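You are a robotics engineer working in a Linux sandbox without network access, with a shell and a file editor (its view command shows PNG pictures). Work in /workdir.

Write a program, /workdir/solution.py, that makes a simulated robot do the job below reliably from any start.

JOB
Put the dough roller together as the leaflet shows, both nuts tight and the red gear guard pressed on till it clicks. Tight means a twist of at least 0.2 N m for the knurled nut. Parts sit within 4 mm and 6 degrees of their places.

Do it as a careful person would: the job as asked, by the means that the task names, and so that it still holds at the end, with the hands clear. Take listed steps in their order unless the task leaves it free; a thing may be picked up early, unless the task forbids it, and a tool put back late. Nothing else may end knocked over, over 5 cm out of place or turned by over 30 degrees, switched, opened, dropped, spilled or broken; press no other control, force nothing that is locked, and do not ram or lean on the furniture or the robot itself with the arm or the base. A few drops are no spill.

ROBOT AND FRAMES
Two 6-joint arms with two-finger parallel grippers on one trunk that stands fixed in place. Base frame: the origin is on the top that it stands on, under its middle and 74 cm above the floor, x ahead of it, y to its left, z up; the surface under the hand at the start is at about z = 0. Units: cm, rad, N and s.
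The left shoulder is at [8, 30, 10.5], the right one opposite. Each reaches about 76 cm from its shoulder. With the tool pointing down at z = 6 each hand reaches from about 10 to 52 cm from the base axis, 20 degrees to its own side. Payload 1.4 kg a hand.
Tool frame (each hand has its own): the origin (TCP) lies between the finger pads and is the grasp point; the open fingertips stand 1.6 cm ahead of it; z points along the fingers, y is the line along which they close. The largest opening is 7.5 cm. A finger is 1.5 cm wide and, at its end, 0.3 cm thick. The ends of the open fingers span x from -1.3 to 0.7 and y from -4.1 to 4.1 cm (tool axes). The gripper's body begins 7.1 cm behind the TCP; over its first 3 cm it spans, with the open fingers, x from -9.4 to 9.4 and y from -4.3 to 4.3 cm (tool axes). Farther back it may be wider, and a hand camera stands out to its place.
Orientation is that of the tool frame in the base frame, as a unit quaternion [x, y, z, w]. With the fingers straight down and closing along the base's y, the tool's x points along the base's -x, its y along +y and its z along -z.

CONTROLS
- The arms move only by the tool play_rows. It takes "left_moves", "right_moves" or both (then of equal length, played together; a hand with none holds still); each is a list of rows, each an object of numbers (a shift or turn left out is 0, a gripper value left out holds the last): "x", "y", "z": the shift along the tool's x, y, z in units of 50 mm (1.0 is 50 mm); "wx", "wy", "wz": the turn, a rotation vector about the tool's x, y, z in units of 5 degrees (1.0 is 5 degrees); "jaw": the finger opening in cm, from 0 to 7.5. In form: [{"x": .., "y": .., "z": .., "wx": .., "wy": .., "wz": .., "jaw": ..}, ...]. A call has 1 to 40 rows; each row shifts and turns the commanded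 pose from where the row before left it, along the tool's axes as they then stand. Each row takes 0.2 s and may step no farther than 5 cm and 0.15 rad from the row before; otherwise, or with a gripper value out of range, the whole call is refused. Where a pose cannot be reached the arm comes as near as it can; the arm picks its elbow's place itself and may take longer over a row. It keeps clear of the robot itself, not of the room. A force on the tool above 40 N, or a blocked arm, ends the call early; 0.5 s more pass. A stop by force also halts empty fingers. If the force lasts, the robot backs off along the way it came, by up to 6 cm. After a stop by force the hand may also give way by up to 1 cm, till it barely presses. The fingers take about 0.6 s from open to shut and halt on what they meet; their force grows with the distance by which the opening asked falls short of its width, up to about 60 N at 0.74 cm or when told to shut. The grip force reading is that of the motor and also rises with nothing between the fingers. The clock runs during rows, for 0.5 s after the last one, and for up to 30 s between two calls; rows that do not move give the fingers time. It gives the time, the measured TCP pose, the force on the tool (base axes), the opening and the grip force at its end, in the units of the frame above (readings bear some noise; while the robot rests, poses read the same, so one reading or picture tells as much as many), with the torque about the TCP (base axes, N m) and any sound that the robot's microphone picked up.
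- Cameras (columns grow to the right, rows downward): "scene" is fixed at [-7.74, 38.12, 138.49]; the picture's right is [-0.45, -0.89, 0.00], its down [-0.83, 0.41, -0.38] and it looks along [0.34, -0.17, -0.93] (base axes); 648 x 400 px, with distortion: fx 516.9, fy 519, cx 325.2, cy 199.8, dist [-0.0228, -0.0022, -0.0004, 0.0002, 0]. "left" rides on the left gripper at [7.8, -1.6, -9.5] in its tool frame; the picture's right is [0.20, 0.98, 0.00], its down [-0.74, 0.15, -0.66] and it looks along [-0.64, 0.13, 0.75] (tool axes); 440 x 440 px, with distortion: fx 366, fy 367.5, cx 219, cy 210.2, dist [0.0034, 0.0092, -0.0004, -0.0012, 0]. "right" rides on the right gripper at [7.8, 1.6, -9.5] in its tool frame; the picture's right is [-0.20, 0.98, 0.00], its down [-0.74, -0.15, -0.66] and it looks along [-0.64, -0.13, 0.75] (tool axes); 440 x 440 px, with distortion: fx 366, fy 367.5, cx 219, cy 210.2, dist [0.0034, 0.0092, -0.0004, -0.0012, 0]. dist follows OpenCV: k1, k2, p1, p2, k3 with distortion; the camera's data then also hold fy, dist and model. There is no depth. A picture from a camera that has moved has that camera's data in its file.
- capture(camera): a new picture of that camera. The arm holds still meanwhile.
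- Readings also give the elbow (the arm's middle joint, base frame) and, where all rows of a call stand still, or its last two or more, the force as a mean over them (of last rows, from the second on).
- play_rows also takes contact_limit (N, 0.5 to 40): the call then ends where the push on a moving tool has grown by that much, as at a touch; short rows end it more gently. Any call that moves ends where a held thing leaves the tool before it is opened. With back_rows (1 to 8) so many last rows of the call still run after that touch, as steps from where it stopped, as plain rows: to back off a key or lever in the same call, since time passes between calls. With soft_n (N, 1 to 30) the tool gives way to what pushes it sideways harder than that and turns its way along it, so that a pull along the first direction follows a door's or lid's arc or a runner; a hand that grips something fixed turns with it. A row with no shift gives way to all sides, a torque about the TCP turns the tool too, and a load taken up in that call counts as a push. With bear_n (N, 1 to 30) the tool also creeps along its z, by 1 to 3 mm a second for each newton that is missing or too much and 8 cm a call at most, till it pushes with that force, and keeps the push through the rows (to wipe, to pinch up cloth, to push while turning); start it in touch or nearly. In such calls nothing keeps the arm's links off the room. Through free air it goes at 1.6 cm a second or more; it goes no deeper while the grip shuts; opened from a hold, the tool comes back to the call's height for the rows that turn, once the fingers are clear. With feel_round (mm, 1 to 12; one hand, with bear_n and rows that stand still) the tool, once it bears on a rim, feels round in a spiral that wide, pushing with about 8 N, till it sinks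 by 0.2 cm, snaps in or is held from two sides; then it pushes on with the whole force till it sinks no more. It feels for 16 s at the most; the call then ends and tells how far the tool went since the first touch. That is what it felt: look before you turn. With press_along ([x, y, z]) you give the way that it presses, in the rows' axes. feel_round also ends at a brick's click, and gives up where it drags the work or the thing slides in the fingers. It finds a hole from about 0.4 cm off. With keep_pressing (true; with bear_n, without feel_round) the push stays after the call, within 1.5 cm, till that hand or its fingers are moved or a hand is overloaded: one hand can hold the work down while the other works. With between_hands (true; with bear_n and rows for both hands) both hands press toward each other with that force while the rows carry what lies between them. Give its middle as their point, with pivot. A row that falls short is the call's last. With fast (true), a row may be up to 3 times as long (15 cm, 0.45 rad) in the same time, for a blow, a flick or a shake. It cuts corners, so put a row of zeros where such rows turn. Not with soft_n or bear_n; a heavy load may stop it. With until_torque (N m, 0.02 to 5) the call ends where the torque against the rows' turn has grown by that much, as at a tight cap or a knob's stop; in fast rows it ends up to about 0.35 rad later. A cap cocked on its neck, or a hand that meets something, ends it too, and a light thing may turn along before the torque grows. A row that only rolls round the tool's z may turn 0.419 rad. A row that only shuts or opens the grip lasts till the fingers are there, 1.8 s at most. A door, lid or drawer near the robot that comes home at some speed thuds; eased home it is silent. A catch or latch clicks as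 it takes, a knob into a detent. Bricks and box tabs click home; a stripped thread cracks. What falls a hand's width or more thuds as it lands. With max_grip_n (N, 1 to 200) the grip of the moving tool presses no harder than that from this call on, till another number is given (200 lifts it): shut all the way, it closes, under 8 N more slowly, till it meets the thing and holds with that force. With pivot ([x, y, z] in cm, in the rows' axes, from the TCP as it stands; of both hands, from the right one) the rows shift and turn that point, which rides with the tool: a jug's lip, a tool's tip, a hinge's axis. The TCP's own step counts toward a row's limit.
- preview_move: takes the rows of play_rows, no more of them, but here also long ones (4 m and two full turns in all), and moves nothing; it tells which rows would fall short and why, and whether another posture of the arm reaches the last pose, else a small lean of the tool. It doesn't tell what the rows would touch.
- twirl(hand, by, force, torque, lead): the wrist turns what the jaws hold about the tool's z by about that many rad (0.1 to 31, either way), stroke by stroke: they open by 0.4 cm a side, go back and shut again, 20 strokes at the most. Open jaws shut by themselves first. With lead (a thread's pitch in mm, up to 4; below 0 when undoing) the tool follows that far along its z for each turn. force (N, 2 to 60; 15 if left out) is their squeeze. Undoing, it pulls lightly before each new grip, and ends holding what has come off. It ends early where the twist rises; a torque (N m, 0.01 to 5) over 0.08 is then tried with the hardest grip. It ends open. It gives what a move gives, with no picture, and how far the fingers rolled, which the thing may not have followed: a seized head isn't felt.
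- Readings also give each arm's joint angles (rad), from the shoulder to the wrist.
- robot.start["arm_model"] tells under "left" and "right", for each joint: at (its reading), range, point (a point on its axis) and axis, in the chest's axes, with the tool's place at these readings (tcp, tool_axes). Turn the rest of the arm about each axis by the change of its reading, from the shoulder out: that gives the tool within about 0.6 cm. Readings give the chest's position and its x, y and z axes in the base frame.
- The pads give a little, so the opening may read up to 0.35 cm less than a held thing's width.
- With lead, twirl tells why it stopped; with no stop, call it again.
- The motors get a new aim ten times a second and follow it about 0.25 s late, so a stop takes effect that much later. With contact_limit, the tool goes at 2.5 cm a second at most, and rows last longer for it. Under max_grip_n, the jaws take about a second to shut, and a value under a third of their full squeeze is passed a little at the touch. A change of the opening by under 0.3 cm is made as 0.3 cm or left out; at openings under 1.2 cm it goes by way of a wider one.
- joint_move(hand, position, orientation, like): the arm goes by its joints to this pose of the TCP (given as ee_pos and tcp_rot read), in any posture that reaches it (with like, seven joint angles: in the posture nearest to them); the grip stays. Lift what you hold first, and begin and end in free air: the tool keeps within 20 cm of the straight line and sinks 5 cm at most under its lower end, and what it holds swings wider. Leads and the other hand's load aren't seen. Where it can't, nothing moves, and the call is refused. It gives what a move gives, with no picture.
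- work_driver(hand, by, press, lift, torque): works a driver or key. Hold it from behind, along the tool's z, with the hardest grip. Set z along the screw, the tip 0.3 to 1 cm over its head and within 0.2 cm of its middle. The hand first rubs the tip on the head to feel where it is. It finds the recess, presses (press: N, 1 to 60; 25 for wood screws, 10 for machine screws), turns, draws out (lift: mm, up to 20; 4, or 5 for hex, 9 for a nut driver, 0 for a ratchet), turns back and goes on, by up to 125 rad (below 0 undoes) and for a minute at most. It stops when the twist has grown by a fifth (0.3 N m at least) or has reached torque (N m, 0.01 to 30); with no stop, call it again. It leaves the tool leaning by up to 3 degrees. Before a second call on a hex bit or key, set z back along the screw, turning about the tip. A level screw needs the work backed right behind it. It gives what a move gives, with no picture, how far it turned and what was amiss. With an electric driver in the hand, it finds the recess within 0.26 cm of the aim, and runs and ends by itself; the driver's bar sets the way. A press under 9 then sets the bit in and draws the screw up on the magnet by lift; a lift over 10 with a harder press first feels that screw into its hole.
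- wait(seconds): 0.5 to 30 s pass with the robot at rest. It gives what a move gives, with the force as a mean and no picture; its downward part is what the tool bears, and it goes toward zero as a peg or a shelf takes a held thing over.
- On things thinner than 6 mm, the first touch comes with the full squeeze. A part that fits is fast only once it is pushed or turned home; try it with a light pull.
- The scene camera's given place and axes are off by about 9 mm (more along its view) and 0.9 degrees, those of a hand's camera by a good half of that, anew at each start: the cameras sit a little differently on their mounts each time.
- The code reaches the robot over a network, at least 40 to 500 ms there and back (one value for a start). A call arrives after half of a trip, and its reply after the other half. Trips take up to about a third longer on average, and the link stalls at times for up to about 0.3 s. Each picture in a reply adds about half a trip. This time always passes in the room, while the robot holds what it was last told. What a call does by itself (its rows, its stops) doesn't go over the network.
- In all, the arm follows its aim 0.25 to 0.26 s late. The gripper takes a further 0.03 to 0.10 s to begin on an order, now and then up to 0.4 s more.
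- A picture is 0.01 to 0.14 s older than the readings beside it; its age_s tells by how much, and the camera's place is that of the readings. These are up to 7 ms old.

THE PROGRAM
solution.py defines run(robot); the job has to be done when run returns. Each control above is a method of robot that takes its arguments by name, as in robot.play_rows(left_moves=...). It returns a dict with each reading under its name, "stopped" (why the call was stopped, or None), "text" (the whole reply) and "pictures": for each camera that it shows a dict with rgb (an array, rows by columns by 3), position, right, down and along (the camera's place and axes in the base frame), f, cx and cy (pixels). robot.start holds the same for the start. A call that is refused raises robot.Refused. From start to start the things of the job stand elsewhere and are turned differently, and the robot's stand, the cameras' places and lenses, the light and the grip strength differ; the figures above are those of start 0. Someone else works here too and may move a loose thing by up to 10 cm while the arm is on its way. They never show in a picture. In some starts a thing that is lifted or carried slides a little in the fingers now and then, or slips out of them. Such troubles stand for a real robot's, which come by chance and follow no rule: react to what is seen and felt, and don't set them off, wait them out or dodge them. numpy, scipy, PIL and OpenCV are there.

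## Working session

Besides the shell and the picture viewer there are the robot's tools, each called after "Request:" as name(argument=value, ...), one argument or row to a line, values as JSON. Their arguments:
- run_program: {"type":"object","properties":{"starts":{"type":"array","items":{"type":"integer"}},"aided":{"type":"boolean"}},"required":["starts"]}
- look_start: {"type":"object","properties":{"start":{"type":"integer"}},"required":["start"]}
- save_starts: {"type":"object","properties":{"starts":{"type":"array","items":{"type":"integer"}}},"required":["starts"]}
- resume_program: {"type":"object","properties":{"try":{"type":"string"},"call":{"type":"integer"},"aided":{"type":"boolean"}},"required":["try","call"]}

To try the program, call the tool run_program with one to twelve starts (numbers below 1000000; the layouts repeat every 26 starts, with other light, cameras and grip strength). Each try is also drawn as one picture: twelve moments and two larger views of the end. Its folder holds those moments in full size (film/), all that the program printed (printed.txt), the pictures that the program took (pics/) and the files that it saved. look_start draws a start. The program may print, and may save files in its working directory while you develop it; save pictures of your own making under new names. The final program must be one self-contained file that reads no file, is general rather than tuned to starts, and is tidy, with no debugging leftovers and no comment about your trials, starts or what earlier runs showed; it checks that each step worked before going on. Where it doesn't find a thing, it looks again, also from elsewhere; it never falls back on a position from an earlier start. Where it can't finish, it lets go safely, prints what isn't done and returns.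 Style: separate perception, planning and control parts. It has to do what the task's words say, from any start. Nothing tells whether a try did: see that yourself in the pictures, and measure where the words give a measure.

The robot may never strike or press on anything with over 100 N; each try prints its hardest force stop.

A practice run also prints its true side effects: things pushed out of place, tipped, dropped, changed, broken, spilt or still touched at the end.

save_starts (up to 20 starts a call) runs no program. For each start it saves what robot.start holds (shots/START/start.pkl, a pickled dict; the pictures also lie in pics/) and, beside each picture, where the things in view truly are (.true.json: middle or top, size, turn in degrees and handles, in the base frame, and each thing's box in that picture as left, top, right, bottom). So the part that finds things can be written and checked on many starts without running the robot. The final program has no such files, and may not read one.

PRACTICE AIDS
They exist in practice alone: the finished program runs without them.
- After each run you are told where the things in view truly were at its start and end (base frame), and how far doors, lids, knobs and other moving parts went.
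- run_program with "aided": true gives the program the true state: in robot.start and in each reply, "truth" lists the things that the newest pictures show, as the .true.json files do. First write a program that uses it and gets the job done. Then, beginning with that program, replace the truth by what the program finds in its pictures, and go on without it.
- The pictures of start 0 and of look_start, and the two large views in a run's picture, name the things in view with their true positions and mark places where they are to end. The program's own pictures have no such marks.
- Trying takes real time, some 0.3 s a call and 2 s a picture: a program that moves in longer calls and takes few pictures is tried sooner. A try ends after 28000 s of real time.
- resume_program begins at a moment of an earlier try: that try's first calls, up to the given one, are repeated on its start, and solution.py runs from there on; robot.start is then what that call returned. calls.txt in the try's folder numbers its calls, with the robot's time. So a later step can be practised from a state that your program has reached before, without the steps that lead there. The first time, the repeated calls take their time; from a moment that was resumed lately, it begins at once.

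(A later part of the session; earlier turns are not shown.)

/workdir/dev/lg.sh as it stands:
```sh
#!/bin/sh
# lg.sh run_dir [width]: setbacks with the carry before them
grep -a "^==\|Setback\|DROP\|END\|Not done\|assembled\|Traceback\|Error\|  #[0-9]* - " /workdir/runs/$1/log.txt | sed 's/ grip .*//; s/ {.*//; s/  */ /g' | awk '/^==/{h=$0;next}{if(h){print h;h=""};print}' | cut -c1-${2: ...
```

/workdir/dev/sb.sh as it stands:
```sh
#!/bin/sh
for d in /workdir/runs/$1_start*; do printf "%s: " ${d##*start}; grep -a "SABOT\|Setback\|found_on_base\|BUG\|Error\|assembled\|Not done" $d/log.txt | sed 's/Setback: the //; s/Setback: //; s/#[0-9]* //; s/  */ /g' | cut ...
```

Request:
run_program(
  starts=[80,135,72,1032,1065,1031,1023,78,65],
)

```text
start 80: the program ran to its end; ended at 1494 s after 628 calls; force stops 0; side effects: none; picture: runs/043_start80/film.png
truly, at the start (base frame, cm): roller frame middle [26.8, 9.1, 6.9], turned 94.0 degrees; short bearing middle [10.8, -16.8, 1.2], turned 168.0 degrees; tall bearing middle [12.5, -8.3, 2.1], turned 11.0 degrees; bearing cap middle [30.5, -12.8, 0.6], turned 98.0 degrees; short bearing middle [58.2, -5.7, 1.2], turned -170.0 degrees; tall bearing middle [20.4, -26.3, 2.1], turned 69.0 degrees; bearing cap middle [41.7, -20.7, 0.6], turned 36.0 degrees; plain roll middle [33.7, 39.2, 4.6], turned -96.0 degrees; handwheel roll middle [42.9, 40.4, 4.6], turned -96.0 degrees; feed plate middle [51.3, -19.7, 1.5], turned 7.0 degrees; feed plate middle [49.9, 11.8, 0.9], turned -117.0 degrees; knurled nut middle [24.4, 46.3, 0.9], turned 149.0 degrees; knurled nut middle [20.5, 39.6, 0.9], turned 25.0 degrees; gear guard middle [55.3, 28.5, 6.0], turned 31.0 degrees; roll rest middle [38.4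, 39.7, 2.4], turned -96.0 degrees; plate rest middle [44.6, -10.0, 0.6], turned -90.0 degrees
truly, at the end (base frame, cm): roller frame middle [26.8, 9.0, 6.9], turned 94.0 degrees; tall bearing middle [26.5, 15.0, 9.0], turned 94.0 degrees; bearing cap middle [27.5, 0.8, 11.8], turned 94.0 degrees; tall bearing middle [27.5, 0.7, 9.0], turned 94.0 degrees; bearing cap middle [26.5, 14.9, 11.8], turned -86.0 degrees; plain roll middle [26.8, 8.8, 6.1], turned 95.0 degrees; handwheel roll middle [27.1, 6.8, 10.3], turned 94.0 degrees; feed plate middle [20.4, 7.2, 8.3], turned 94.0 degrees; feed plate middle [33.5, 8.2, 8.3], turned -86.0 degrees; knurled nut middle [28.9, 15.1, 13.2], turned 6.0 degrees; knurled nut middle [29.9, 0.9, 13.2], turned 176.0 degrees; gear guard middle [26.2, 17.9, 7.4], turned 94.0 degrees; roll rest middle [38.3, 39.7, 2.4], turned -96.0 degrees

start 135: the program ran to its end; ended at 1206 s after 440 calls; force stops 0; side effects: none; picture: runs/043_start135/film.png
truly, at the start (base frame, cm): roller frame middle [56.4, 17.0, 6.9], turned 92.0 degrees; short bearing middle [35.5, 21.1, 1.2], turned 67.0 degrees; tall bearing middle [52.9, -1.5, 2.1], turned -175.0 degrees; bearing cap middle [18.2, 19.9, 0.6], turned -157.0 degrees; short bearing middle [28.9, 6.2, 1.2], turned 177.0 degrees; tall bearing middle [33.0, -29.5, 2.1], turned -87.0 degrees; bearing cap middle [16.7, 3.0, 0.6], turned -9.0 degrees; plain roll middle [38.2, 38.6, 4.6], turned -79.0 degrees; handwheel roll middle [46.7, 42.5, 4.6], turned -79.0 degrees; feed plate middle [24.7, -28.4, 0.9], turned 92.0 degrees; feed plate middle [50.2, -18.1, 1.6], turned 106.0 degrees; knurled nut middle [24.2, 17.0, 0.9], turned -66.0 degrees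; knurled nut middle [37.9, 63.5, 0.9], turned 98.0 degrees; gear guard middle [26.3, 42.1, 6.0], turned -179.0 degrees; roll rest middle [42.6, 40.5, 2.4], turned -79.0 degrees; plate rest middle [39.2, -14.2, 0.6], turned -66.0 degrees
truly, at the end (base frame, cm): roller frame middle [56.1, 16.8, 6.9], turned 91.0 degrees; short bearing middle [56.1, 22.7, 5.7], turned 90.0 degrees; tall bearing middle [52.9, -1.5, 2.1], turned -175.0 degrees; bearing cap middle [18.2, 19.9, 0.6], turned -157.0 degrees; short bearing middle [60.0, 17.6, 2.6], turned -148.0 degrees; tall bearing middle [33.0, -29.5, 2.1], turned -87.0 degrees; bearing cap middle [16.7, 3.0, 0.6], turned -9.0 degrees; plain roll middle [38.2, 38.6, 4.6], turned -79.0 degrees; handwheel roll middle [46.7, 42.5, 4.6], turned -79.0 degrees; feed plate middle [24.7, -28.4, 0.9], turned 92.0 degrees; feed plate middle [50.2, -18.1, 1.6], turned 106.0 degrees; knurled nut middle [24.2, 17.0, 0.9], turned -66.0 degrees; knurled nut middle [37.9, 63.5, 0.9], turned 98.0 degrees; gear guard middle [26.3, 42.1, 6.0], turned -179.0 degrees; roll rest middle [42.6, 40.5, 2.4], turned -79.0 degrees
GAVE UP

start 72: the program ran to its end; ended at 1466 s after 574 calls; force stops 0; side effects: none; picture: runs/043_start72/film.png
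truly, at the start (base frame, cm): roller frame middle [20.4, -12.0, 6.9], turned 10.0 degrees; tall bearing middle [13.2, -61.4, 2.1], turned 38.0 degrees; bearing cap middle [31.5, -59.6, 0.6], turned -33.0 degrees; short bearing middle [30.7, -29.9, 1.2], turned -55.0 degrees; tall bearing middle [26.9, -42.6, 2.1], turned -58.0 degrees; bearing cap middle [51.7, -53.7, 0.6], turned 92.0 degrees; plain roll middle [36.3, 15.9, 4.6], turned -94.0 degrees; handwheel roll middle [45.4, 17.4, 4.6], turned -94.0 degrees; feed plate middle [51.2, -30.5, 1.5], turned 88.0 degrees; feed plate middle [53.4, -45.5, 1.6], turned -9.0 degrees; knurled nut middle [49.8, -17.7, 0.9], turned 72.0 degrees; knurled nut middle [13.7, 20.5, 0.9], turned -20.0 degrees; gear guard middle [18.6, 3.4, 6.0], turned -72.0 degrees; roll rest middle [41.0, 16.6, 2.4], turned -94.0 degrees; plate rest middle [41.4, -40.7, 0.6], turned -90.0 degrees
truly, at the end (base frame, cm): roller frame middle [20.4, -12.0, 6.9], turned 10.0 degrees; short bearing middle [12.2, -13.5, 5.7], turned -170.0 degrees; tall bearing middle [26.2, -11.1, 9.0], turned -170.0 degrees; bearing cap middle [12.2, -13.5, 11.8], turned 10.0 degrees; tall bearing middle [12.1, -13.5, 9.0], turned 10.0 degrees; bearing cap middle [26.1, -11.1, 11.8], turned -171.0 degrees; plain roll middle [20.4, -12.1, 6.1], turned 10.0 degrees; handwheel roll middle [18.0, -12.6, 10.3], turned 10.0 degrees; feed plate middle [20.2, -18.7, 8.3], turned -171.0 degrees; feed plate middle [18.1, -5.8, 8.3], turned 10.0 degrees; knurled nut middle [26.6, -13.5, 13.2], turned 33.0 degrees; knurled nut middle [12.6, -15.9, 13.2], turned -154.0 degrees; gear guard middle [29.1, -10.5, 7.4], turned 10.0 degrees; plate rest middle [41.4, -40.7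, 0.6], turned -90.0 degrees

start 1032: the program ran to its end; ended at 1398 s after 557 calls; force stops 0; side effects: none; picture: runs/043_start1032/film.png
truly, at the start (base frame, cm): roller frame middle [28.6, -21.2, 6.9], turned -90.0 degrees; short bearing middle [45.3, -16.8, 1.2], turned 137.0 degrees; tall bearing middle [44.6, -57.6, 2.1], turned 162.0 degrees; bearing cap middle [12.9, -15.7, 0.6], turned -96.0 degrees; short bearing middle [16.2, -37.6, 1.2], turned 69.0 degrees; tall bearing middle [26.7, -67.3, 2.1], turned -2.0 degrees; bearing cap middle [13.0, -68.0, 0.6], turned 23.0 degrees; plain roll middle [43.0, 1.8, 4.6], turned -73.0 degrees; handwheel roll middle [50.9, 6.7, 4.6], turned -73.0 degrees; feed plate middle [37.1, -46.0, 2.0], turned -24.0 degrees; feed plate middle [55.2, -47.0, 1.7], turned 143.0 degrees; knurled nut middle [10.2, -2.1, 0.9], turned -150.0 degrees; knurled nut middle [29.2, -5.5, 0.9], turned 131.0 degrees; gear guard middle [21.9, 6.7, 6.0], turned 133.0 degrees; roll rest middle [47.1, 4.2, 2.4], turned -73.0 degrees; plate rest middle [43.0, -42.6, 0.6], turned -84.0 degrees
truly, at the end (base frame, cm): roller frame middle [28.6, -21.2, 6.9], turned -90.0 degrees; tall bearing middle [28.7, -27.2, 9.0], turned 90.0 degrees; bearing cap middle [28.6, -12.9, 11.8], turned -90.0 degrees; tall bearing middle [28.7, -12.8, 9.0], turned 90.0 degrees; bearing cap middle [28.6, -27.1, 11.8], turned 91.0 degrees; plain roll middle [28.6, -21.1, 6.1], turned -90.0 degrees; handwheel roll middle [28.7, -18.8, 10.3], turned -90.0 degrees; feed plate middle [35.3, -20.1, 8.3], turned -90.0 degrees; feed plate middle [22.1, -20.1, 8.3], turned 90.0 degrees; knurled nut middle [26.1, -12.9, 13.2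], turned 171.0 degrees; knurled nut middle [26.1, -27.1, 13.2], turned 129.0 degrees; gear guard middle [28.6, -30.1, 7.4], turned -91.0 degrees; plate rest middle [43.0, -42.6, 0.6], turned -84.0 degrees

start 1065: the program ran to its end; ended at 1372 s after 572 calls; force stops 0; side effects: none; picture: runs/043_start1065/film.png
truly, at the start (base frame, cm): roller frame middle [18.2, 12.2, 6.9], turned 179.0 degrees; short bearing middle [51.1, 29.4, 1.2], turned -140.0 degrees; tall bearing middle [26.4, -15.8, 2.1], turned -80.0 degrees; bearing cap middle [38.9, 7.1, 0.6], turned -89.0 degrees; short bearing middle [32.5, 28.3, 1.2], turned -22.0 degrees; tall bearing middle [47.9, -12.3, 2.1], turned -130.0 degrees; bearing cap middle [31.7, -7.7, 0.6], turned 177.0 degrees; plain roll middle [34.3, 54.2, 4.6], turned -85.0 degrees; handwheel roll middle [43.1, 57.2, 4.6], turned -85.0 degrees; feed plate middle [41.4, 19.2, 0.9], turned -88.0 degrees; feed plate middle [57.6, -4.1, 0.9], turned -106.0 degrees; knurled nut middle [15.2, 42.3, 0.9], turned 40.0 degrees; knurled nut middle [34.5, 20.4, 0.9], turned -57.0 degrees; gear guard middle [56.1, 52.0, 6.0], turned -32.0 degrees; roll rest middle [38.8, 55.6, 2.4], turned -85.0 degrees; rolling pin middle [66.6, -33.0, 2.8], turned 0.0 degrees
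truly, at the end (base frame, cm): roller frame middle [18.2, 12.3, 6.9], turned 179.0 degrees; bearing cap middle [12.3, 12.4, 11.8], turned 179.0 degrees; bearing cap middle [26.7, 12.2, 11.8], turned 179.0 degrees; plain roll middle [18.6, 12.4, 6.1], turned 179.0 degrees; handwheel roll middle [20.9, 12.3, 10.3], turned 179.0 degrees; feed plate middle [19.4, 5.6, 8.3], turned 179.0 degrees; feed plate middle [19.5, 18.7, 8.3], turned 179.0 degrees; knurled nut middle [26.6, 14.6, 13.2], turned 33.0 degrees; knurled nut middle [12.4, 14.9, 13.2], turned -110.0 degrees; gear guard middle [9.3, 12.4, 7.4], turned 179.0 degrees; roll rest middle [38.3, 55.5, 2.4], turned -85.0 degrees

start 1031: the program ran to its end; ended at 1385 s after 542 calls; force stops 0; side effects: none; picture: runs/043_start1031/film.png
truly, at the start (base frame, cm): roller frame middle [32.9, 33.4, 6.9], turned -92.0 degrees; short bearing middle [41.8, 1.0, 1.2], turned -162.0 degrees; tall bearing middle [20.2, 33.2, 2.1], turned -78.0 degrees; bearing cap middle [18.7, 9.2, 0.6], turned -179.0 degrees; short bearing middle [40.4, 18.0, 1.2], turned -111.0 degrees; tall bearing middle [48.1, 0.8, 2.1], turned -61.0 degrees; bearing cap middle [20.1, -11.3, 0.6], turned 136.0 degrees; plain roll middle [29.0, 67.5, 4.6], turned -97.0 degrees; handwheel roll middle [38.2, 68.7, 4.6], turned -97.0 degrees; feed plate middle [32.8, 10.1, 0.9], turned 91.0 degrees; feed plate middle [50.6, 26.5, 0.9], turned -67.0 degrees; knurled nut middle [39.7, 48.8, 0.9], turned 123.0 degrees; knurled nut middle [48.8, 45.4, 0.9], turned 108.0 degrees; gear guard middle [11.2, 63.8, 6.0], turned 106.0 degrees; plate rest middle [44.6, 10.0, 0.6], turned -90.0 degrees; rolling pin middle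 [66.6, -23.0, 2.8], turned 0.0 degrees
truly, at the end (base frame, cm): roller frame middle [32.9, 33.4, 6.9], turned -92.0 degrees; tall bearing middle [32.7, 27.4, 9.0], turned -92.0 degrees; bearing cap middle [33.1, 41.7, 11.8], turned -92.0 degrees; tall bearing middle [33.3, 41.7, 9.0], turned -92.0 degrees; bearing cap middle [32.7, 27.6, 11.8], turned -92.0 degrees; plain roll middle [32.9, 33.4, 6.1], turned -92.0 degrees; handwheel roll middle [33.1, 35.9, 10.3], turned -92.0 degrees; feed plate middle [39.6, 34.4, 8.3], turned 88.0 degrees; feed plate middle [26.3, 34.8, 8.3], turned 88.0 degrees; knurled nut middle [30.2, 27.6, 13.2], turned 7.0 degrees; knurled nut middle [30.7, 41.8, 13.2], turned 36.0 degrees; gear guard middle [32.6, 24.5, 7.4], turned -92.0 degrees; roll rest middle [33.5, 68.0, 2.4], turned -96.0 degrees

start 1023: the program ran to its end; ended at 1377 s after 554 calls; force stops 0; side effects: none; picture: runs/043_start1023/film.png
truly, at the start (base frame, cm): roller frame middle [22.8, -18.9, 6.9], turned 95.0 degrees; short bearing middle [21.8, -38.7, 1.2], turned 112.0 degrees; tall bearing middle [39.4, -19.9, 2.1], turned 152.0 degrees; bearing cap middle [27.8, -38.2, 0.6], turned 2.0 degrees; short bearing middle [10.5, -43.2, 1.2], turned -66.0 degrees; tall bearing middle [17.8, -50.8, 2.1], turned -8.0 degrees; bearing cap middle [42.7, -54.8, 0.6], turned -165.0 degrees; plain roll middle [34.5, 11.3, 4.6], turned -68.0 degrees; handwheel roll middle [42.0, 16.8, 4.6], turned -68.0 degrees; feed plate middle [41.2, -43.3, 1.8], turned 66.0 degrees; feed plate middle [54.2, -29.9, 0.9], turned 179.0 degrees; knurled nut middle [27.2, -1.3, 0.9], turned 87.0 degrees; knurled nut middle [45.5, -18.5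, 0.9], turned -77.0 degrees; gear guard middle [13.3, 14.1, 6.0], turned -102.0 degrees; roll rest middle [38.3, 14.0, 2.4], turned -68.0 degrees; plate rest middle [50.1, -43.3, 0.6], turned -113.0 degrees
truly, at the end (base frame, cm): roller frame middle [22.8, -18.9, 6.9], turned 95.0 degrees; bearing cap middle [22.4, -13.0, 11.8], turned -85.0 degrees; tall bearing middle [23.6, -27.2, 9.0], turned 95.0 degrees; bearing cap middle [23.5, -27.1, 11.8], turned -86.0 degrees; plain roll middle [22.8, -18.9, 6.1], turned 95.0 degrees; handwheel roll middle [23.1, -21.1, 10.3], turned 95.0 degrees; feed plate middle [29.4, -19.5, 8.3], turned 95.0 degrees; feed plate middle [16.3, -20.6, 8.3], turned 94.0 degrees; knurled nut middle [24.9, -12.9, 13.2], turned 111.0 degrees; knurled nut middle [26.0, -27.0, 13.2], turned -101.0 degrees; gear guard middle [22.1, -10.0, 7.4], turned 96.0 degrees; plate rest middle [50.2, -43.3, 0.6], turned -113.0 degrees

start 78: the program ran to its end; ended at 1256 s after 528 calls; force stops 0; side effects: none; picture: runs/043_start78/film.png
truly, at the start (base frame, cm): roller frame middle [27.2, 17.2, 6.9], turned 6.0 degrees; short bearing middle [44.7, 8.1, 1.2], turned 172.0 degrees; tall bearing middle [12.9, -16.4, 2.1], turned 131.0 degrees; bearing cap middle [31.6, -13.8, 0.6], turned 146.0 degrees; short bearing middle [36.9, -27.8, 1.2], turned 112.0 degrees; tall bearing middle [38.7, -19.5, 2.1], turned 130.0 degrees; bearing cap middle [28.9, -0.5, 0.6], turned 78.0 degrees; plain roll middle [44.7, 39.1, 4.6], turned -78.0 degrees; handwheel roll middle [53.0, 43.2, 4.6], turned -78.0 degrees; feed plate middle [60.1, -13.0, 0.9], turned -74.0 degrees; feed plate middle [56.2, 12.6, 0.9],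 turned 168.0 degrees; knurled nut middle [17.9, 0.3, 0.9], turned -168.0 degrees; knurled nut middle [24.3, 39.5, 0.9], turned -46.0 degrees; gear guard middle [20.7, 52.4, 6.0], turned -96.0 degrees; roll rest middle [49.0, 41.1, 2.4], turned -78.0 degrees; plate rest middle [48.4, -10.3, 0.6], turned -85.0 degrees
truly, at the end (base frame, cm): roller frame middle [27.2, 17.2, 6.9], turned 6.0 degrees; tall bearing middle [33.1, 17.7, 9.0], turned -174.0 degrees; bearing cap middle [33.0, 17.7, 11.8], turned -174.0 degrees; short bearing middle [18.8, 16.3, 5.7], turned -174.0 degrees; tall bearing middle [18.9, 16.3, 9.0], turned -174.0 degrees; bearing cap middle [18.9, 16.4, 11.8], turned 5.0 degrees; plain roll middle [27.1, 17.2, 6.1], turned 6.0 degrees; handwheel roll middle [24.9, 16.9, 10.3], turned 6.0 degrees; feed plate middle [25.3, 23.6, 8.3], turned 6.0 degrees; feed plate middle [26.5, 10.4, 8.3], turned 5.0 degrees; knurled nut middle [33.2, 15.3, 13.2], turned 152.0 degrees; knurled nut middle [19.1, 13.8, 13.2], turned 158.0 degrees; gear guard middle [36.0, 18.1, 7.4], turned 6.0 degrees; roll rest middle [48.1, 40.7, 2.4], turned -78.0 degrees

start 65: the program ran to its end; ended at 1192 s after 493 calls; force stops 0; side effects: none; picture: runs/043_start65/film.png
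truly, at the start (base frame, cm): roller frame middle [33.6, 33.8, 6.9], turned -90.0 degrees; short bearing middle [50.5, 36.9, 1.2], turned 30.0 degrees; bearing cap middle [9.3, 11.9, 0.6], turned -41.0 degrees; short bearing middle [17.1, 36.2, 1.2], turned -150.0 degrees; tall bearing middle [29.5, 7.3, 2.1], turned 95.0 degrees; bearing cap middle [27.4, -14.0, 0.6], turned 38.0 degrees; plain roll middle [37.1, 65.9, 4.6], turned -96.0 degrees; handwheel roll middle [46.3, 67.1, 4.6], turned -96.0 degrees; feed plate middle [43.4, 1.9, 0.9], turned -71.0 degrees; feed plate middle [55.9, 24.9, 0.9], turned 36.0 degrees; knurled nut middle [13.0, 51.6, 0.9], turned 141.0 degrees; knurled nut middle [53.5, 43.6, 0.9], turned 76.0 degrees; gear guard middle [24.6, 58.2, 6.0], turned -1.0 degrees; plate rest middle [52.7, 9.1, 0.6], turned -101.0 degrees; rolling pin middle [66.6, -23.0, 2.8], turned 0.0 degrees; leaflet middle [76.4, 33.6, 13.3], turned -87.0 degrees
truly, at the end (base frame, cm): roller frame middle [33.6, 33.7, 6.9], turned -90.0 degrees; short bearing middle [33.6, 42.1, 5.7], turned 90.0 degrees; bearing cap middle [33.6, 42.0, 11.8], turned 90.0 degrees; tall bearing middle [33.6, 42.2, 9.0], turned 90.0 degrees; bearing cap middle [33.5, 27.8, 11.8], turned 90.0 degrees; plain roll middle [33.7, 33.9, 6.1], turned -90.0 degrees; handwheel roll middle [33.5, 36.2, 10.3], turned -90.0 degrees; feed plate middle [40.3, 35.0, 8.3], turned -90.0 degrees; feed plate middle [27.0, 35.0, 8.3], turned 90.0 degrees; knurled nut middle [31.1, 42.1, 13.2], turned 72.0 degrees; knurled nut middle [31.1, 27.9, 13.2], turned -146.0 degrees; gear guard middle [33.6, 24.8, 7.4], turned -90.0 degrees; roll rest middle [41.0, 65.5, 2.4], turned -95.0 degrees
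```

```bash
cd /workdir && sh dev/sb.sh 043; sh dev/lg.sh 043_start135 170
```

```text
1023:  The dough roller is assembled.;
1031:  nut is not where the hand expects it; The dough roller is assembled.;
1032:  The dough roller is assembled.;
1065:  short bearing is not where the hand expects it; The dough roller is assembled.;
135: 3x short bearing does not go in; short bearing slipped out of the fingers; short bearing does not go in;3x no free spot for the short bearing; short bearing is not where it was; found_on_base True;7x no way to bring the short bearing to its place; Not done: gave up (dev);
65:  The dough roller is assembled.;
72:  fingers do not get round the short bearing; The dough roller is assembled.;
78:  The dough roller is assembled.;
80:  short bearing is not where the hand expects it; short bearing does not go in; The dough roller is assembled.;
== #47 t119 carry short bearing left cost 7.3 final from [ 29. 5.7 0. 176.3 0.5] to [ 56.9 8.6 4.5 -88.2 0. ]
Setback: the short bearing does not go in
== #120 t302 carry short bearing left cost 7.2 final from [45.1 9.5 -0. 81.8 1.2] to [56.6 8.5 4.5 90.7 0. ]
Setback: the short bearing does not go in
== #202 t497 carry short bearing left cost 8.6 final from [43. 9.4 -0. 36.4 0.7] to [56.5 8.4 4.5 90.4 0. ]
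Setback: the short bearing does not go in
 #269 DROP short bearing [42. 10. 13. -0.9 10.2] in frame [ -5.2 14.6 13. -91.4 10.2]
Setback: the short bearing slipped out of the fingers
== #297 t741 carry short bearing left cost 8.5 final from [ 36.1 3.5 -0.1 -78.4 1. ] to [ 56.5 8.4 4.5 -89.8 0. ]
Setback: the short bearing does not go in
Setback: no free spot for the short bearing
Setback: no free spot for the short bearing
Setback: no free spot for the short bearing
 #389 - short bearing [ 54.6 9.2 16.7 -90.6 7.1]
Setback: the short bearing is not where it was
== #399 hunt short bearing
Setback: no way to bring the short bearing to its place
Setback: no way to bring the short bearing to its place
Setback: no way to bring the short bearing to its place
Setback: no way to bring the short bearing to its place
Setback: no way to bring the short bearing to its place
Setback: no way to bring the short bearing to its place
Setback: no way to bring the short bearing to its place
Not done: gave up (dev)
END calls 440 pics 178 t 1206.4 cpu 306
```

```bash
cd /workdir && cat src/l_handler.py src/m_job.py
```

```text
# ======================================================================================
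# Control: handling the parts
# ======================================================================================

SEATED, ASTRAY = 0.42, 0.7
PLATE_SEATED, PLATE_ON_PINS = 0.65, 1.1
NUT_SQUEEZE, NUT_TWIST = 40, 0.33
CLIP_FORCES = (24, 26, 28, 30)
# Where each try aims, counted from where the pictures put the hole.
PROBES = ring(np.vstack([np.zeros((4, 2)), circle((0, 0), 0.16, 5)[[0, 2, 4, 1, 3]], circle((0, 0), -0.28, 7)[[0, 2, 4, 6, 1, 3, 5]]]), 2, 0)


class Handler:
    """Picks parts up, puts them down, fits them to the frame and makes them fast."""

    def __init__(self, world, arms, sight):
        self.world, self.arms, self.sight = world, arms, sight

    def hover(self, side, thing, grip):
        """Brings the open fingers over a part, and follows it until a picture shows it where it was thought to be.
        Returns the tool's pose for the grip."""
        for _ in range(3):
            thought = thing.pose @ grip.pose
            self.arms.travel_to(side, backed_off(thought), widest_opening(self.world, side, thing, thought, grip.width))
            gone = self.sight.is_gone(side, thing)
            T, thing.exact = thing.pose @ grip.pose, False
            if gone:
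                break
            if distance(thought, T)[0] < 1.5:
                if has_room(self.world, side, T, [thing]):
                    return T
                break
        raise Setback('the %s is not where the hand expects it' % thing.kind.name)

    def pick(self, hop):
        world, arms, side, grip, thing = self.world, self.arms, hop.side, hop.grip, hop.thing
        thing.pose = hop.start
        T, opening = self.hover(side, thing, grip), world.openings[side]
        arms.settle(side, arms.within_reach(side, backed_off(T, APPROACH - 0.3)))
        miss = arms.settle(side, arms.within_reach(side, T), 12)
        sunk = np.clip((world.tool(side) - T)[2, 3], 0, max(0, -thing.lowest))
        T = shifted(T, UP * sunk)
        if miss - sunk > 0.6:
            raise Setback('the fingers do not get round the %s' % thing.kind.name)
        if not arms.shut_on(side, grip.width):
            arms.set_jaw(side, opening)
            raise Setback('the fingers missed the %s' % thing.kind.name)
        self.sight.overview.forget(thing)
        play = step_to(world.tool(side), T) * [1, 0, 1, 0, 1, 0]
        world.holds[side], thing.exact = Hold(thing, nudged(np.eye(4), play) @ inv(grip.pose), grip.width), True
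        self.lift(side)
        if not self.sight.held_in(self.sight.look(side)):
            raise Setback('the %s does not sit well between the fingers' % thing.kind.name)

    def lift(self, side):
        """Lifts the held part clear of everything. If it does not come, lets go of it where it is."""
        thing = self.world.holds[side].thing
        T = self.arms.within_reach(side, shifted(self.world.tool(side), UP * lift_to_clear(self.world, thing)))
        if not self.arms.feel_to(side, T, 20):
            self.let_go(side)
            raise Setback('the %s does not come up' % thing.kind.name)

    def let_go(self, side):
        """Opens the fingers and draws them up clear of the part."""
        self.arms.unload(side)
        hold, self.world.holds[side] = self.world.holds[side], None
        hold.thing.exact = False
        self.sight.overview.forget(hold.thing)
        self.arms.set_jaw(side, opened(hold.width, TIGHT_GAP))
        tips = apply(self.world.tool(side), fingers(3.0).corners)[:, 2].min()
        self.arms.rise(side, np.clip(hold.thing.extent[:, 2].max() - tips + 1, 2.2, 8))

    def put_down(self, side, place):
        hold = self.world.holds[side]
        self.arms.travel_to(side, shifted(place @ inv(hold.pose), UP * APPROACH))
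        self.sight.held_in(self.sight.look(side))
        self.arms.glide(side, self.arms.within_reach(side, shifted(place @ inv(hold.pose), UP * 0.8)))
        self.lower(side, 2.1)

    def lower(self, side, depth):
        """Lowers the held part until it bears on something, and lets go of it."""
        thing = self.world.holds[side].thing
        self.arms.feel_to(side, self.arms.within_reach(side, shifted(self.world.tool(side), -UP * depth)), 6, 0.25)
        self.world.strayed[thing.kind] = thing.middle
        self.let_go(side)

    def misplacement(self, side, place):
        """Looks at the held part and the frame. Returns how the part is off a place in the frame's axes, as a shift
        and an angle, and the tool's pose that puts it there."""
        picture, hold = self.sight.look(side), self.world.holds[side]
        self.sight.held_in(picture)
        frame, place = self.sight.frame_in(picture), shifted(place, hold.bias)
        T = self.arms.within_reach(side, frame @ place @ inv(hold.pose), (frame @ place)[:3, 3])
        return (inv(frame) @ hold.thing.pose - place)[:3, 3], distance(self.world.tool(side), T)[1], T

    def line_up(self, side, place):
        """Brings the held part to a free place in the frame's axes. Returns the tool's pose for that."""
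        for _ in range(4):
            shift, angle, T = self.misplacement(side, place)
            if np.linalg.norm(shift[:2]) < 0.3 and abs(shift[2]) < 0.5 and angle < 1.2 * DEG:
                break
            self.arms.glide(side, T)
        return T

    def rejudge_distance(self, side, height):
        """A plate that bears on its pins but seems to stand higher is farther from the camera than it seems.
        Takes that into account, and returns whether it makes a difference."""
        hold = self.world.holds[side]
        change = np.clip(hold.bias[2] + height - PLATE_ON_PINS, 0, 0.7) - hold.bias[2]
        if hold.thing.kind is not PLATE or abs(change) < 0.2:
            return False
        sight = (inv(self.world.frame.pose) @ self.world.tool(side))[:3, :3] @ unit((self.sight.mounts[side] - hold.pose)[:3, 3] * [1, 0, 1])
        hold.bias = (hold.bias[2] + change) * np.r_[sight[:2] / max(sight[2], 0.6), 1]
        return True

    def insert(self, side, start, place, overshoot):
        """Moves the held part from a free place in the frame's axes into a narrow one. Friction leaves the hand off its aim
        by the same amount whenever it comes the same way, so the miss of one try is made good in the next."""
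        world, arms, hold, aim = self.world, self.arms, self.world.holds[side], None
        lead = (start - place)[:3, 3]
        back, way = unit(lead), -world.frame.pose[:3, :3] @ unit(lead)
        for attempt, probe in enumerate(PROBES):
            if aim is None:
                aim, length, held = self.line_up(side, start), np.linalg.norm(lead), hold.pose
            if not has_room(world, side, world.frame.pose @ shifted(place, 0.25 * back) @ inv(hold.pose)):
                raise Setback('the %s has shifted too far in the fingers' % hold.thing.kind.name)
            stir = 0.6 * (attempt % 3 == 2)
            stopped = arms.tap(side, shifted(aim, probe), way, 1.15, stir)
            shift, angle, T = self.misplacement(side, place)
            if SEATED < shift @ back < length - 0.65 and np.linalg.norm(np.cross(shift, back)) < ASTRAY:
                arms.feel_to(side, shifted(T, way * overshoot), 8, 0.4)
                shift, angle, T = self.misplacement(side, place)
            left, (slid, swung) = shift @ back, distance(held, hold.pose)
            seated = left < (PLATE_SEATED - hold.bias[2] / 2 if hold.thing.kind is PLATE else SEATED)
            if np.linalg.norm(np.cross(shift, back)) > ASTRAY or not seated and (slid > 0.5 or max(swung, angle) > 3.5 * DEG):
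                arms.feel_to(side, arms.within_reach(side, shifted(world.tool(side), way * (left - np.linalg.norm(lead)))), 15)
                aim = None
            elif seated:
                return
            elif not stopped and self.rejudge_distance(side, left):
                aim = None
            elif left < length - 0.65:
                length = left + 0.4
                aim = arms.within_reach(side, shifted(T, -way * length))
            elif not stir:
                here, there = hold.thing.pose, shifted(T @ hold.pose, probe - way * left)
                aim = shifted(turned(aim, here[:3, 3], yaw_of(there @ inv(here))), (there - here)[:3, 3])
        raise Setback('the %s does not go in' % hold.thing.kind.name)

    def clip_on(self, side, seat):
        """Sets the held part right over its clip and presses it down until it clicks."""
        hold, above, forces = self.world.holds[side], shifted(seat, 0.35 * UP), list(CLIP_FORCES)
        aim = shifted(self.misplacement(side, above)[2], 0.35 * UP)
        for attempt in range(12):
            self.arms.tap(side, aim, -UP, 0.35)
            shift, angle, T = self.misplacement(side, above)
            if np.abs(shift[:2]).max() > ASTRAY or not forces:
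                break
            aim = self.arms.within_reach(side, shifted(T, UP * shift[2]) @ inv(self.world.tool(side)) @ aim, hold.thing.pose[:3, 3])
            ready = np.abs(shift[:2]).max() < 0.13 and angle < 1.5 * DEG
            if shift[2] < 0.8 and (ready or attempt % 3 == 2) and self.arms.press_to_click(side, forces.pop(0)):
                return
        raise Setback('the %s does not click' % hold.thing.kind.name)

    def fit(self, hop):
        """Brings the held part along its way to its seat, and lets go of it there."""
        world, side, step, hold = self.world, hop.side, hop.step, self.world.holds[hop.side]
        seat = step.kind.twin_nearest(step.seat, inv(world.frame.pose) @ hop.goal)
        entries = [world.frame.pose @ shifted(seat, step.way[0] + UP * extra) @ inv(hold.pose) for extra in (1.2, 0.7, 0.2)]
        self.arms.travel_to(side, next((T for T in entries if self.arms.reaches(side, T)), entries[-1]))
        passed = []
        try:
            for start, end in step.legs:
                passed.append(shifted(seat, start))
                self.insert(side, passed[-1], shifted(seat, end), 0.5 * (start is step.way[-1] and step.kind is not GUARD))
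            if step.kind is NUT:
                self.start_thread(side, step)
            elif step.kind is GUARD:
                self.clip_on(side, seat)
        except Setback:
            for place in passed[::-1] if world.holds[side] else ():
                self.arms.feel_to(side, self.arms.within_reach(side, world.frame.pose @ place @ inv(hold.pose)), 15)
            raise
        world.set_in(step, hop.thing)
        self.let_go(side)

    def start_thread(self, side, step):
        """Gives the held nut, which sits on its stud's smooth tip, its first turn."""
        world = self.world
        tools, fine = circling(world, side, world.holds[side].thing, shifted(world.tool(side), -UP * 0.4), world.seat(step)[:3, 3])
        self.arms.through(side, tools[:np.r_[True, fine[1:], False].argmin()], pressing=True)

    def tighten(self, side, step, stroke):
        """Turns a nut down, stroke by stroke, until it has reached its seat and its twist stops a stroke at once."""
        world, arms, nut, opening = self.world, self.arms, self.world.seated[step], opened(NUT_WIDTH, TIGHT_GAP + 0.2)
        arms.travel_to(side, backed_off(pose(nut.pose[:3, 3]) @ stroke[0], 2.2), opening)
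        for _ in range(10 * 60 // len(stroke)):
            arms.glide(side, pose(nut.pose[:3, 3]) @ stroke[0])
            off = self.sight.off_seat(side, step, nut)
            if off is not None:
                world.slack[step] = np.clip(off[2, 3], 0, step.catch + 0.2)
            world.refresh()
            tools = pose(nut.pose[:3, 3]) @ stroke
            if not arms.shut_on(side, NUT_WIDTH, NUT_SQUEEZE):
                arms.set_jaw(side, opening, max_grip_n=200)
                world.lose(world.unseat(step))
                raise Lost('the nut is not on its stud')
            try:
                stopped = arms.through(side, tools[1:], until_torque=NUT_TWIST)
                reached = np.argmin([distance(T, world.tool(side))[1] for T in tools])
            finally:
                arms.set_jaw(side, opening, max_grip_n=200)
            if stopped and reached < 5 and world.slack[step] < 0.3:
                del world.slack[step]
                return arms.rise(side, APPROACH)
            arms.through(side, tools[reached::-1])
        raise Setback('the nut does not get tight')


# ======================================================================================
# The job
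# ======================================================================================

class Job:
    """Works through the leaflet. After a setback it frees the hands, takes stock and goes on from what it then knows."""

    MOST_TRIES, MOST_SETBACKS = 80, 30

    def __init__(self, robot):
        self.world = World()
        self.arms = Arms(robot, self.world)
        self.sight = Sight(robot, self.world, self.arms)
        self.scout = Scout(self.world, self.arms, self.sight)
        self.handler = Handler(self.world, self.arms, self.sight)
        self.failed = []

    def steps_due(self):
        """What is left of the first stage that is not done."""
        return next(filter(None, ([step for step in stage if not self.world.is_done(step)] for stage in STAGES)), [])

    def dislike(self, kind, side, grip):
        """A change of arms costs a little; a grip like one that has failed costs more."""
        alike = [distance(twin @ hop.grip.pose, grip.pose) for hop in self.failed if hop.thing.kind is kind and hop.side == side
                 for twin in kind.twins[:1]]
        return 0.8 * (side != self.scout.working) + sum(2.0 * np.exp(-shift - turn / (20 * DEG)) for shift, turn in alike)

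    def plan(self, things, aside=False):
        return best_hop([GripPlanner(self.world, thing, step, functools.partial(self.dislike, thing.kind), aside)
                         for thing in things for step in self.world.open_steps(thing.kind)])

    def next_hop(self, kind):
        """The next carry toward putting a part of this kind on the frame, with that part or one in the way."""
        world, scout = self.world, self.scout
        thing = about_to_be_shut_in(world) or scout.find(kind)
        things, aside = [thing] if thing else world.loose(kind), False
        for _ in range(3):
            if not things:
                return None
            hop = self.plan(things, aside)
            thing = hop.thing if hop else min(things, key=lambda thing: thing.exact)
            scout.inspect(thing, hop)
            hop = self.plan([thing], aside)
            in_the_way = lying_on(world, thing) or (None if hop else crowding(world, thing))
            if not in_the_way:
                if hop and (hop.cost < GripPlanner.DEAD_END or aside or thing.kind is not kind):
                    return hop
                break
            things, aside = [in_the_way], in_the_way.kind is not kind
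        raise Setback('no way to bring the %s to its place' % thing.kind.name)

    def carry(self, hop):
        self.scout.take_over(hop.side)
        pushed = False
        try:
            self.handler.pick(hop)
            if hop.final:
                pushed = True
                self.handler.fit(hop)
                self.scout.confirm(hop.side, hop.step)
                pushed = hop.step.kind is GUARD
            else:
                self.handler.put_down(hop.side, hop.goal)
        except Setback as setback:
            if not isinstance(setback, Lost):
                self.failed.append(hop)
            raise
        finally:
            if pushed:
                self.world.calibration.doubt_frame()

    def tighten(self, step):
        strokes = {side: longest_stroke(self.world, side, self.world.seated[step]) for side in SIDES}
        side = max(SIDES, key=lambda side: len(strokes[side]) * (1.5 if side == self.scout.working else 1))
        if len(strokes[side]) < 8:
            raise Setback('no room to turn the nut')
        self.scout.take_over(side)
        self.handler.tighten(side, step, strokes[side])

    def advance(self):
        """Tightens one nut or carries one part."""
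        steps = self.steps_due()
        self.scout.take_stock()
        self.scout.find(FRAME)
        for step in steps:
            if step in self.world.slack:
                return self.tighten(step)
        if hop := self.next_hop(steps[0].kind):
            self.carry(hop)

    def free_hands(self, anyhow):
        """Puts down what is held on a free spot, or, if it has to be done anyhow, where it is. Then draws the arms back."""
        for side, hold in self.world.holds.items():
            if hold and anyhow:
                self.handler.lower(side, hold.thing.lowest + 1)
            elif hold:
                self.handler.lift(side)
                hop = self.plan([hold.thing], aside=True)
                if not hop:
                    raise Setback('no free spot for the %s' % hold.thing.kind.name)
                self.handler.put_down(side, hop.goal)
            elif side == self.scout.working:
                self.arms.rise(side, APPROACH)
        self.scout.stand_back()

    def goes_through(self, action, *arguments):
        try:
            action(*arguments)
            return True
        except Exception as trouble:
            print('Setback:', trouble)
            self.world.setbacks += 1
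            return False

    def attempt(self, action):
        """Returns whether the action went through. If it did not, the hands are freed for what comes next."""
        if self.goes_through(action):
            return True
        any(self.goes_through(self.free_hands, anyhow) for anyhow in (False, False, False, True, True))
        return False

    def run(self):
        any(self.attempt(self.scout.survey) for _ in range(3))
        for _ in range(self.MOST_TRIES):
            if self.steps_due() and self.world.setbacks < self.MOST_SETBACKS and not any(self.world.holds.values()):
                self.attempt(self.advance)
        self.attempt(self.scout.stand_back)
        undone = [step.kind.name for stage in STAGES for step in stage if not self.world.is_done(step)]
        print('Not done: ' + ', '.join(undone) if undone else 'The dough roller is assembled.')


def run(robot):
    Job(robot).run()
```

```bash
cd /workdir && awk '/^== #47 /,/^== #202 /' runs/043_start135/log.txt | cut -c1-200 | head -150
```

```text
== #47 t119 carry short bearing left cost 7.3 final from [ 29.    5.7   0.  176.3   0.5] to [ 56.9   8.6   4.5 -88.2   0. ] grip [   0.    -1.     1.9 -104.1  104.1   37.9] 2.4
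  #49 thing short bearing True 0.61/434 [ 29.    5.6   0.2 176.6   0.9]
  #52 l {'max_grip_n': 200}  [29.09, 6.96, 1.57] F [-0.5, 0.0, 0.9] M [0.04, -0.02, 0.03] o 2.37 
  #53 felt miss [-0.29  0.18 -0.65] [-0.1  1.3 -3. ]
  #54 held True 0.71/203 [  0.65   0.05   2.28  98.75 -99.96 -42.98]
  #56 held True 0.71/203 [  0.65   0.05   2.28  98.75 -99.96 -42.98]
     off z11.6 [0.4  0.15 1.46] 1.0deg frame 0.63/362 F [-2.   0.9 -0.8]
  #58 held True 0.68/203 [  0.65   0.05   2.28  98.75 -99.96 -42.98]
     off z11.6 [ 0.01 -0.16  0.13] 0.2deg frame 0.61/349 F [ 0.9 -0.3 -0.4]
  #59 tap 
  #60 held True 0.69/180 [  0.65   0.05   2.28  98.75 -99.96 -42.98]
     off z4.5 [-0.55 -0.52  6.65] 2.1deg frame 0.62/317 F [ 0.9 -0.3  1. ]
  #61 felt miss [ 0.04 -0.03 -0.51] [-2.8  1.7 -2.3]
  #62 held True 0.70/181 [  0.65   0.05   2.28  98.75 -99.96 -42.98]
     off z11.6 [-0.53 -0.54 -0.49] 2.0deg frame 0.62/323 F [-2.8  1.7 -2.3]
  #64 held True 0.71/197 [  0.65   0.05   2.28  98.75 -99.96 -42.98]
     off z11.6 [-0.1   0.24 -0.21] 0.7deg frame 0.60/382 F [-2.3  1.  -1.9]
  #65 tap 
  #66 held True 0.71/176 [  0.65   0.05   2.28  98.75 -99.96 -42.98]
     off z4.5 [ 0.   -0.08  6.29] 0.1deg frame 0.57/404 F [ 2.4 -1.3 -1.3]
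  #67 l {'contact_limit': 8} STOP:row 5 (left hand): touch [55.9, 8.76, 12.18] F [0.1, 0.6, -0.7] M [0.02, 0.01, -0.03] o 2.37 
  #68 l {'contact_limit': 8} STOP:row 8 (left hand): touch [56.17, 8.77, 10.73] F [-1.5, 0.4, -0.6] M [0.02, -0.03, 0.06] o 2.37 
  #69 l {'contact_limit': 8} STOP:row 5 (left hand): touch [56.23, 8.87, 10.64] F [0.8, -0.9, 0.1] M [0.06, 0.13, 0.09] o 2.37 
  #70 held True 0.78/130 [  0.7    0.06   2.15  96.26 -98.73 -44.6 ]
     off z4.5 [ 0.04 -0.21  4.81] 1.9deg frame 0.59/430 F [ 0.8 -0.9  0.1]
  #71 tap 0.6
  #72 held True 0.76/129 [  0.7    0.06   2.15  96.26 -98.73 -44.6 ]
     off z4.5 [ 0.02 -0.31  4.9 ] 1.6deg frame 0.60/415 F [-2.5  1.2  0.6]
  #73 tap 
  #74 held True 0.76/128 [  0.7    0.06   2.15  96.26 -98.73 -44.6 ]
     off z4.5 [ 0.1  -0.24  4.96] 0.6deg frame 0.59/417 F [-1.   0.7  3.6]
  #75 tap 
  #76 held True 0.78/134 [  0.7    0.06   2.15  96.26 -98.73 -44.6 ]
     off z4.5 [ 0.09 -0.24  4.9 ] 0.4deg frame 0.58/419 F [ 0.6 -1.1  3.7]
  #77 tap 0.6
  #78 held True 0.72/128 [  0.7    0.06   2.15  96.26 -98.73 -44.6 ]
     off z4.5 [ 0.08 -0.3   4.97] 1.8deg frame 0.59/411 F [-4.5  2.2 -0.4]
  #79 tap 
  #80 held True 0.72/130 [  0.7    0.06   2.15  96.26 -98.73 -44.6 ]
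     off z4.5 [ 0.08 -0.26  4.95] 0.8deg frame 0.58/416 F [-1.8  0.3  2. ]
  #81 tap 
  #82 held True 0.72/131 [  0.7    0.06   2.15  96.26 -98.73 -44.6 ]
     off z4.5 [ 0.07 -0.26  4.94] 0.6deg frame 0.59/411 F [ 3.2 -0.6  3.9]
  #83 tap 0.6
  #84 held True 0.72/126 [  0.7    0.06   2.15  96.26 -98.73 -44.6 ]
     off z4.5 [ 0.06 -0.31  5.03] 2.3deg frame 0.58/408 F [0.3 0.3 0.7]
  #85 tap 
  #86 held True 0.72/128 [  0.7    0.06   2.15  96.26 -98.73 -44.6 ]
     off z4.5 [ 0.   -0.31  5.2 ] 1.8deg frame 0.58/384 F [ 2.8 -0.4  2.6]
  #87 tap 
  #88 held True 0.76/146 [  0.55   0.05   1.93  97.14 -99.1  -43.44]
     off z4.5 [-0.02 -0.19  5.5 ] 3.1deg frame 0.58/380 F [3.  0.2 1.8]
  #89 tap 0.6
  #90 held True 0.74/147 [  0.55   0.05   1.93  97.14 -99.1  -43.44]
     off z4.5 [-0.02 -0.15  5.47] 3.8deg frame 0.59/383 F [-0.7  1.  -0.5]
  #91 felt miss [ 0.03  0.19 -0.78] [ 5.6 -2.4  1. ]
  #92 held True 0.77/147 [  0.55   0.05   1.93  97.14 -99.1  -43.44]
     off z11.6 [-0.07  0.36 -0.67] 2.7deg frame 0.49/375 F [ 5.6 -2.4  1. ]
  #94 held True 0.74/192 [  0.83   0.04   1.95  95.94 -98.93 -44.16]
     off z11.6 [-0.23 -0.1   0.02] 1.4deg frame 0.61/312 F [-7.1  3.1 -2.3]
  #96 held True 0.75/191 [  0.83   0.04   1.95  95.94 -98.93 -44.16]
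     off z11.6 [-0.22 -0.12 -0.44] 0.6deg frame 0.60/332 F [ 3.  -2.4  0.8]
  #97 tap 
  #98 held True 0.77/191 [  0.83   0.04   1.95  95.94 -98.93 -44.16]
     off z4.5 [0.24 0.05 6.84] 1.4deg frame 0.59/320 F [ 1.3 -1.   1.3]
  #99 tap 
  #100 held True 0.73/191 [  0.83   0.04   1.95  95.94 -98.93 -44.16]
     off z4.5 [-0.06  0.45  6.62] 0.9deg frame 0.57/352 F [ 0.4 -0.2 -0.3]
  #101 tap 0.6
  #102 held True 0.76/191 [  0.83   0.04   1.95  95.94 -98.93 -44.16]
     off z4.5 [-0.01 -0.11  6.65] 1.4deg frame 0.57/314 F [ 3.6 -2.4  0.3]
  #103 tap 
  #104 held True 0.75/191 [  0.83   0.04   1.95  95.94 -98.93 -44.16]
     off z4.5 [ 0.23 -0.18  6.67] 0.9deg frame 0.61/322 F [-2.1  1.  -1.5]
Setback: the short bearing does not go in
  #105 free_hands False
  #108 held True 0.69/197 [  0.83   0.04   1.95  95.94 -98.93 -44.16]
  #110 felt miss [ 0.85 -0.5   1.39] [ 0.3 -0.5  3.3]
SAVED 113 t287 cpu 59
  #116 frame l 0.65/934 [56.5 15.6 -0.1 90.7  0.1]
  #118 frame l 0.64/878 [56.5 15.6 -0.1 90.7  0.1]
  #120 recognise short bearing True 0.65/468  [45.1  9.5 -0.  81.8  1.2] 
== #120 t302 carry short bearing left cost 7.2 final from [45.1  9.5 -0.  81.8  1.2] to [56.6  8.5  4.5 90.7  0. ] grip [  0.    1.    1.9 104.1 104.1 -37.9] 2.4
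  #122 thing short bearing True 0.60/433 [45.2  9.3  0.  81.8  0.4]
  #125 felt miss [ 0.04 -0.02  0.45] [-0.5  0.6 -0.3]
  #127 l {'max_grip_n': 200}  [44.26, 9.9, 1.18] F [-0.8, 0.6, 0.2] M [-0.02, -0.02, 0.02] o 2.35 
  #128 felt miss [-0.45  0.28 -1.17] [-1.   0.7 -0.8]
  #129 held True 0.60/185 [   0.56   -0.      1.89 -103.59 -103.4    38.87]
  #131 held True 0.70/195 [   0.52    0.03    2.22 -100.23  -99.77   43.34]
     off z11.6 [-0.29  0.38  1.72] 5.1deg frame 0.66/406 F [-1.4  0.2 -1.5]
  #133 held True 0.66/187 [   0.52    0.03    2.22 -100.23  -99.77   43.34]
     off z11.6 [ 0.3  -0.11 -0.41] 0.4deg frame 0.59/404 F [ 2.2 -2.6  0.2]
  #135 held True 0.69/186 [   0.52    0.03    2.22 -100.23  -99.77   43.34]
     off z11.6 [ 0.17 -0.28 -0.46] 0.8deg frame 0.61/404 F [ 1.  -1.2 -1.6]
  #137 held True 0.68/186 [   0.52    0.03    2.22 -100.23  -99.77   43.34]
     off z11.6 [-0.04 -0.07  0.04] 0.1deg frame 0.61/367 F [ 3.9 -1.7  0.1]
  #138 tap 
  #139 held True 0.68/188 [   0.52    0.03    2.22 -100.23  -99.77   43.34]
     off z4.5 [-0.08  0.15  6.7 ] 0.4deg frame 0.60/405 F [ 0.5 -0.7 -0.2]
  #140 tap 
  #141 held True 0.71/169 [   0.52    0.03    2.22 -100.23  -99.77   43.34]
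     off z4.5 [-0.02  0.07  6.45] 0.3deg frame 0.57/415 F [ 1.9 -0.2 -1.2]
  #142 l {'contact_limit': 8} STOP:row 6 (left hand): touch [55.69, 8.67, 11.93] F [-1.7, 0.0, -0.6] M [-0.02, 0.01, 0.05] o 2.35 
  #143 l {'contact_limit': 8} STOP:row 8 (left hand): touch [55.87, 8.59, 10.57] F [3.4, -1.9, -0.5] M [0.05, 0.14, -0.01] o 2.35 
  #144 l {'contact_limit': 8} STOP:row 5 (left hand): touch [55.97, 8.79, 10.47] F [0.8, -1.7, 0.1] M [0.1, 0.12, 0.08] o 2.35 
  #145 l {'contact_limit': 8} STOP:row 3 (left hand): touch [56.0, 8.83, 10.44] F [-1.3, 0.2, -1.1] M [0.01, 0.11, 0.08] o 2.35 
  #146 held True 0.80/118 [  0.56   0.03   2.07 -98.66 -97.76  45.43]
     off z4.5 [-0.04 -0.21  4.79] 0.7deg frame 0.57/435 F [-1.3  0.2 -1.1]
  #147 tap 0.6
  #148 held True 0.79/119 [  0.56   0.03   2.07 -98.66 -97.76  45.43]
     off z4.5 [-0.03 -0.29  4.84] 1.2deg frame 0.59/433 F [-3.1  0.6  1.6]
  #149 tap 
  #150 held True 0.77/116 [  0.56   0.03   2.07 -98.66 -97.76  45.43]
     off z4.5 [ 0.08 -0.26  4.8 ] 0.4deg frame 0.57/443 F [ 0.1 -0.3  3.3]
  #151 tap 
  #152 held True 0.80/117 [  0.56   0.03   2.07 -98.66 -97.76  45.43]
     off z4.5 [ 0.02 -0.27  4.81] 0.4deg frame 0.59/437 F [ 3.1 -1.8  4.2]
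  #153 tap 0.6
  #154 held True 0.73/117 [  0.56   0.03   2.07 -98.66 -97.76  45.43]
     off z4.5 [ 0.01 -0.27  4.9 ] 1.4deg frame 0.59/434 F [0.3 0.8 0.1]
  #155 tap 
  #156 held True 0.73/117 [  0.56   0.03   2.07 -98.66 -97.76  45.43]
     off z4.5 [-0.04 -0.26  4.93] 0.5deg frame 0.58/428 F [ 1.8 -1.5  3.7]
  #157 tap 
  #158 held True 0.73/118 [  0.56   0.03   2.07 -98.66 -97.76  45.43]
     off z4.5 [-0.02 -0.25  5.  ] 0.7deg frame 0.58/424 F [ 1.1 -1.6  2.5]
  #159 tap 0.6
  #160 held True 0.73/117 [  0.56   0.03   2.07 -98.66 -97.76  45.43]
     off z4.5 [-0.02 -0.26  5.07] 2.0deg frame 0.58/421 F [ 0.6 -0.4  0.1]
  #161 tap 
  #162 held True 0.72/119 [  0.56   0.03   2.07 -98.66 -97.76  45.43]
     off z4.5 [ 0.03 -0.23  5.17] 2.0deg frame 0.58/417 F [ 2.9 -2.   2.1]
  #163 tap 
  #164 held True 0.78/141 [  0.43   0.03   1.89 -99.22 -98.62  45.08]
     off z4.5 [-0.01 -0.16  5.55] 3.0deg frame 0.57/407 F [3.4 0.4 0.6]
  #165 tap 0.6
  #166 held True 0.69/108 [  0.43   0.03   1.89 -99.22 -98.62  45.08]
     off z4.5 [-0.03 -0.18  5.38] 3.1deg frame 0.58/412 F [ 1.7 -0.6 -0.8]
  #167 tap 
  #168 held True 0.80/152 [  0.43   0.03   1.89 -99.22 -98.62  45.08]
     off z4.5 [ 0.02 -0.15  5.7 ] 3.8deg frame 0.56/396 F [2.4 0.3 0.5]
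  #169 felt miss [-0.08  0.07 -0.5 ] [-1.5  1.8 -3. ]
  #170 held True 0.73/163 [  0.43   0.03   1.89 -99.22 -98.62  45.08]
     off z11.6 [ 0.09  0.16 -0.5 ] 2.5deg frame 0.55/399 F [-1.5  1.8 -3. ]
  #172 held True 0.68/184 [  0.43   0.03   1.89 -99.22 -98.62  45.08]
     off z11.6 [-0.2   0.2   0.38] 0.6deg frame 0.58/358 F [-2.7  0.6 -1.7]
  #173 tap 
  #174 held True 0.69/155 [  0.43   0.03   1.89 -99.22 -98.62  45.08]
     off z4.5 [-0.59 -0.47  6.7 ] 1.7deg frame 0.62/326 F [ 1.1 -1.8  0.8]
  #176 held True 0.79/165 [  0.78   0.02   1.8  -98.93 -97.67  45.79]
```

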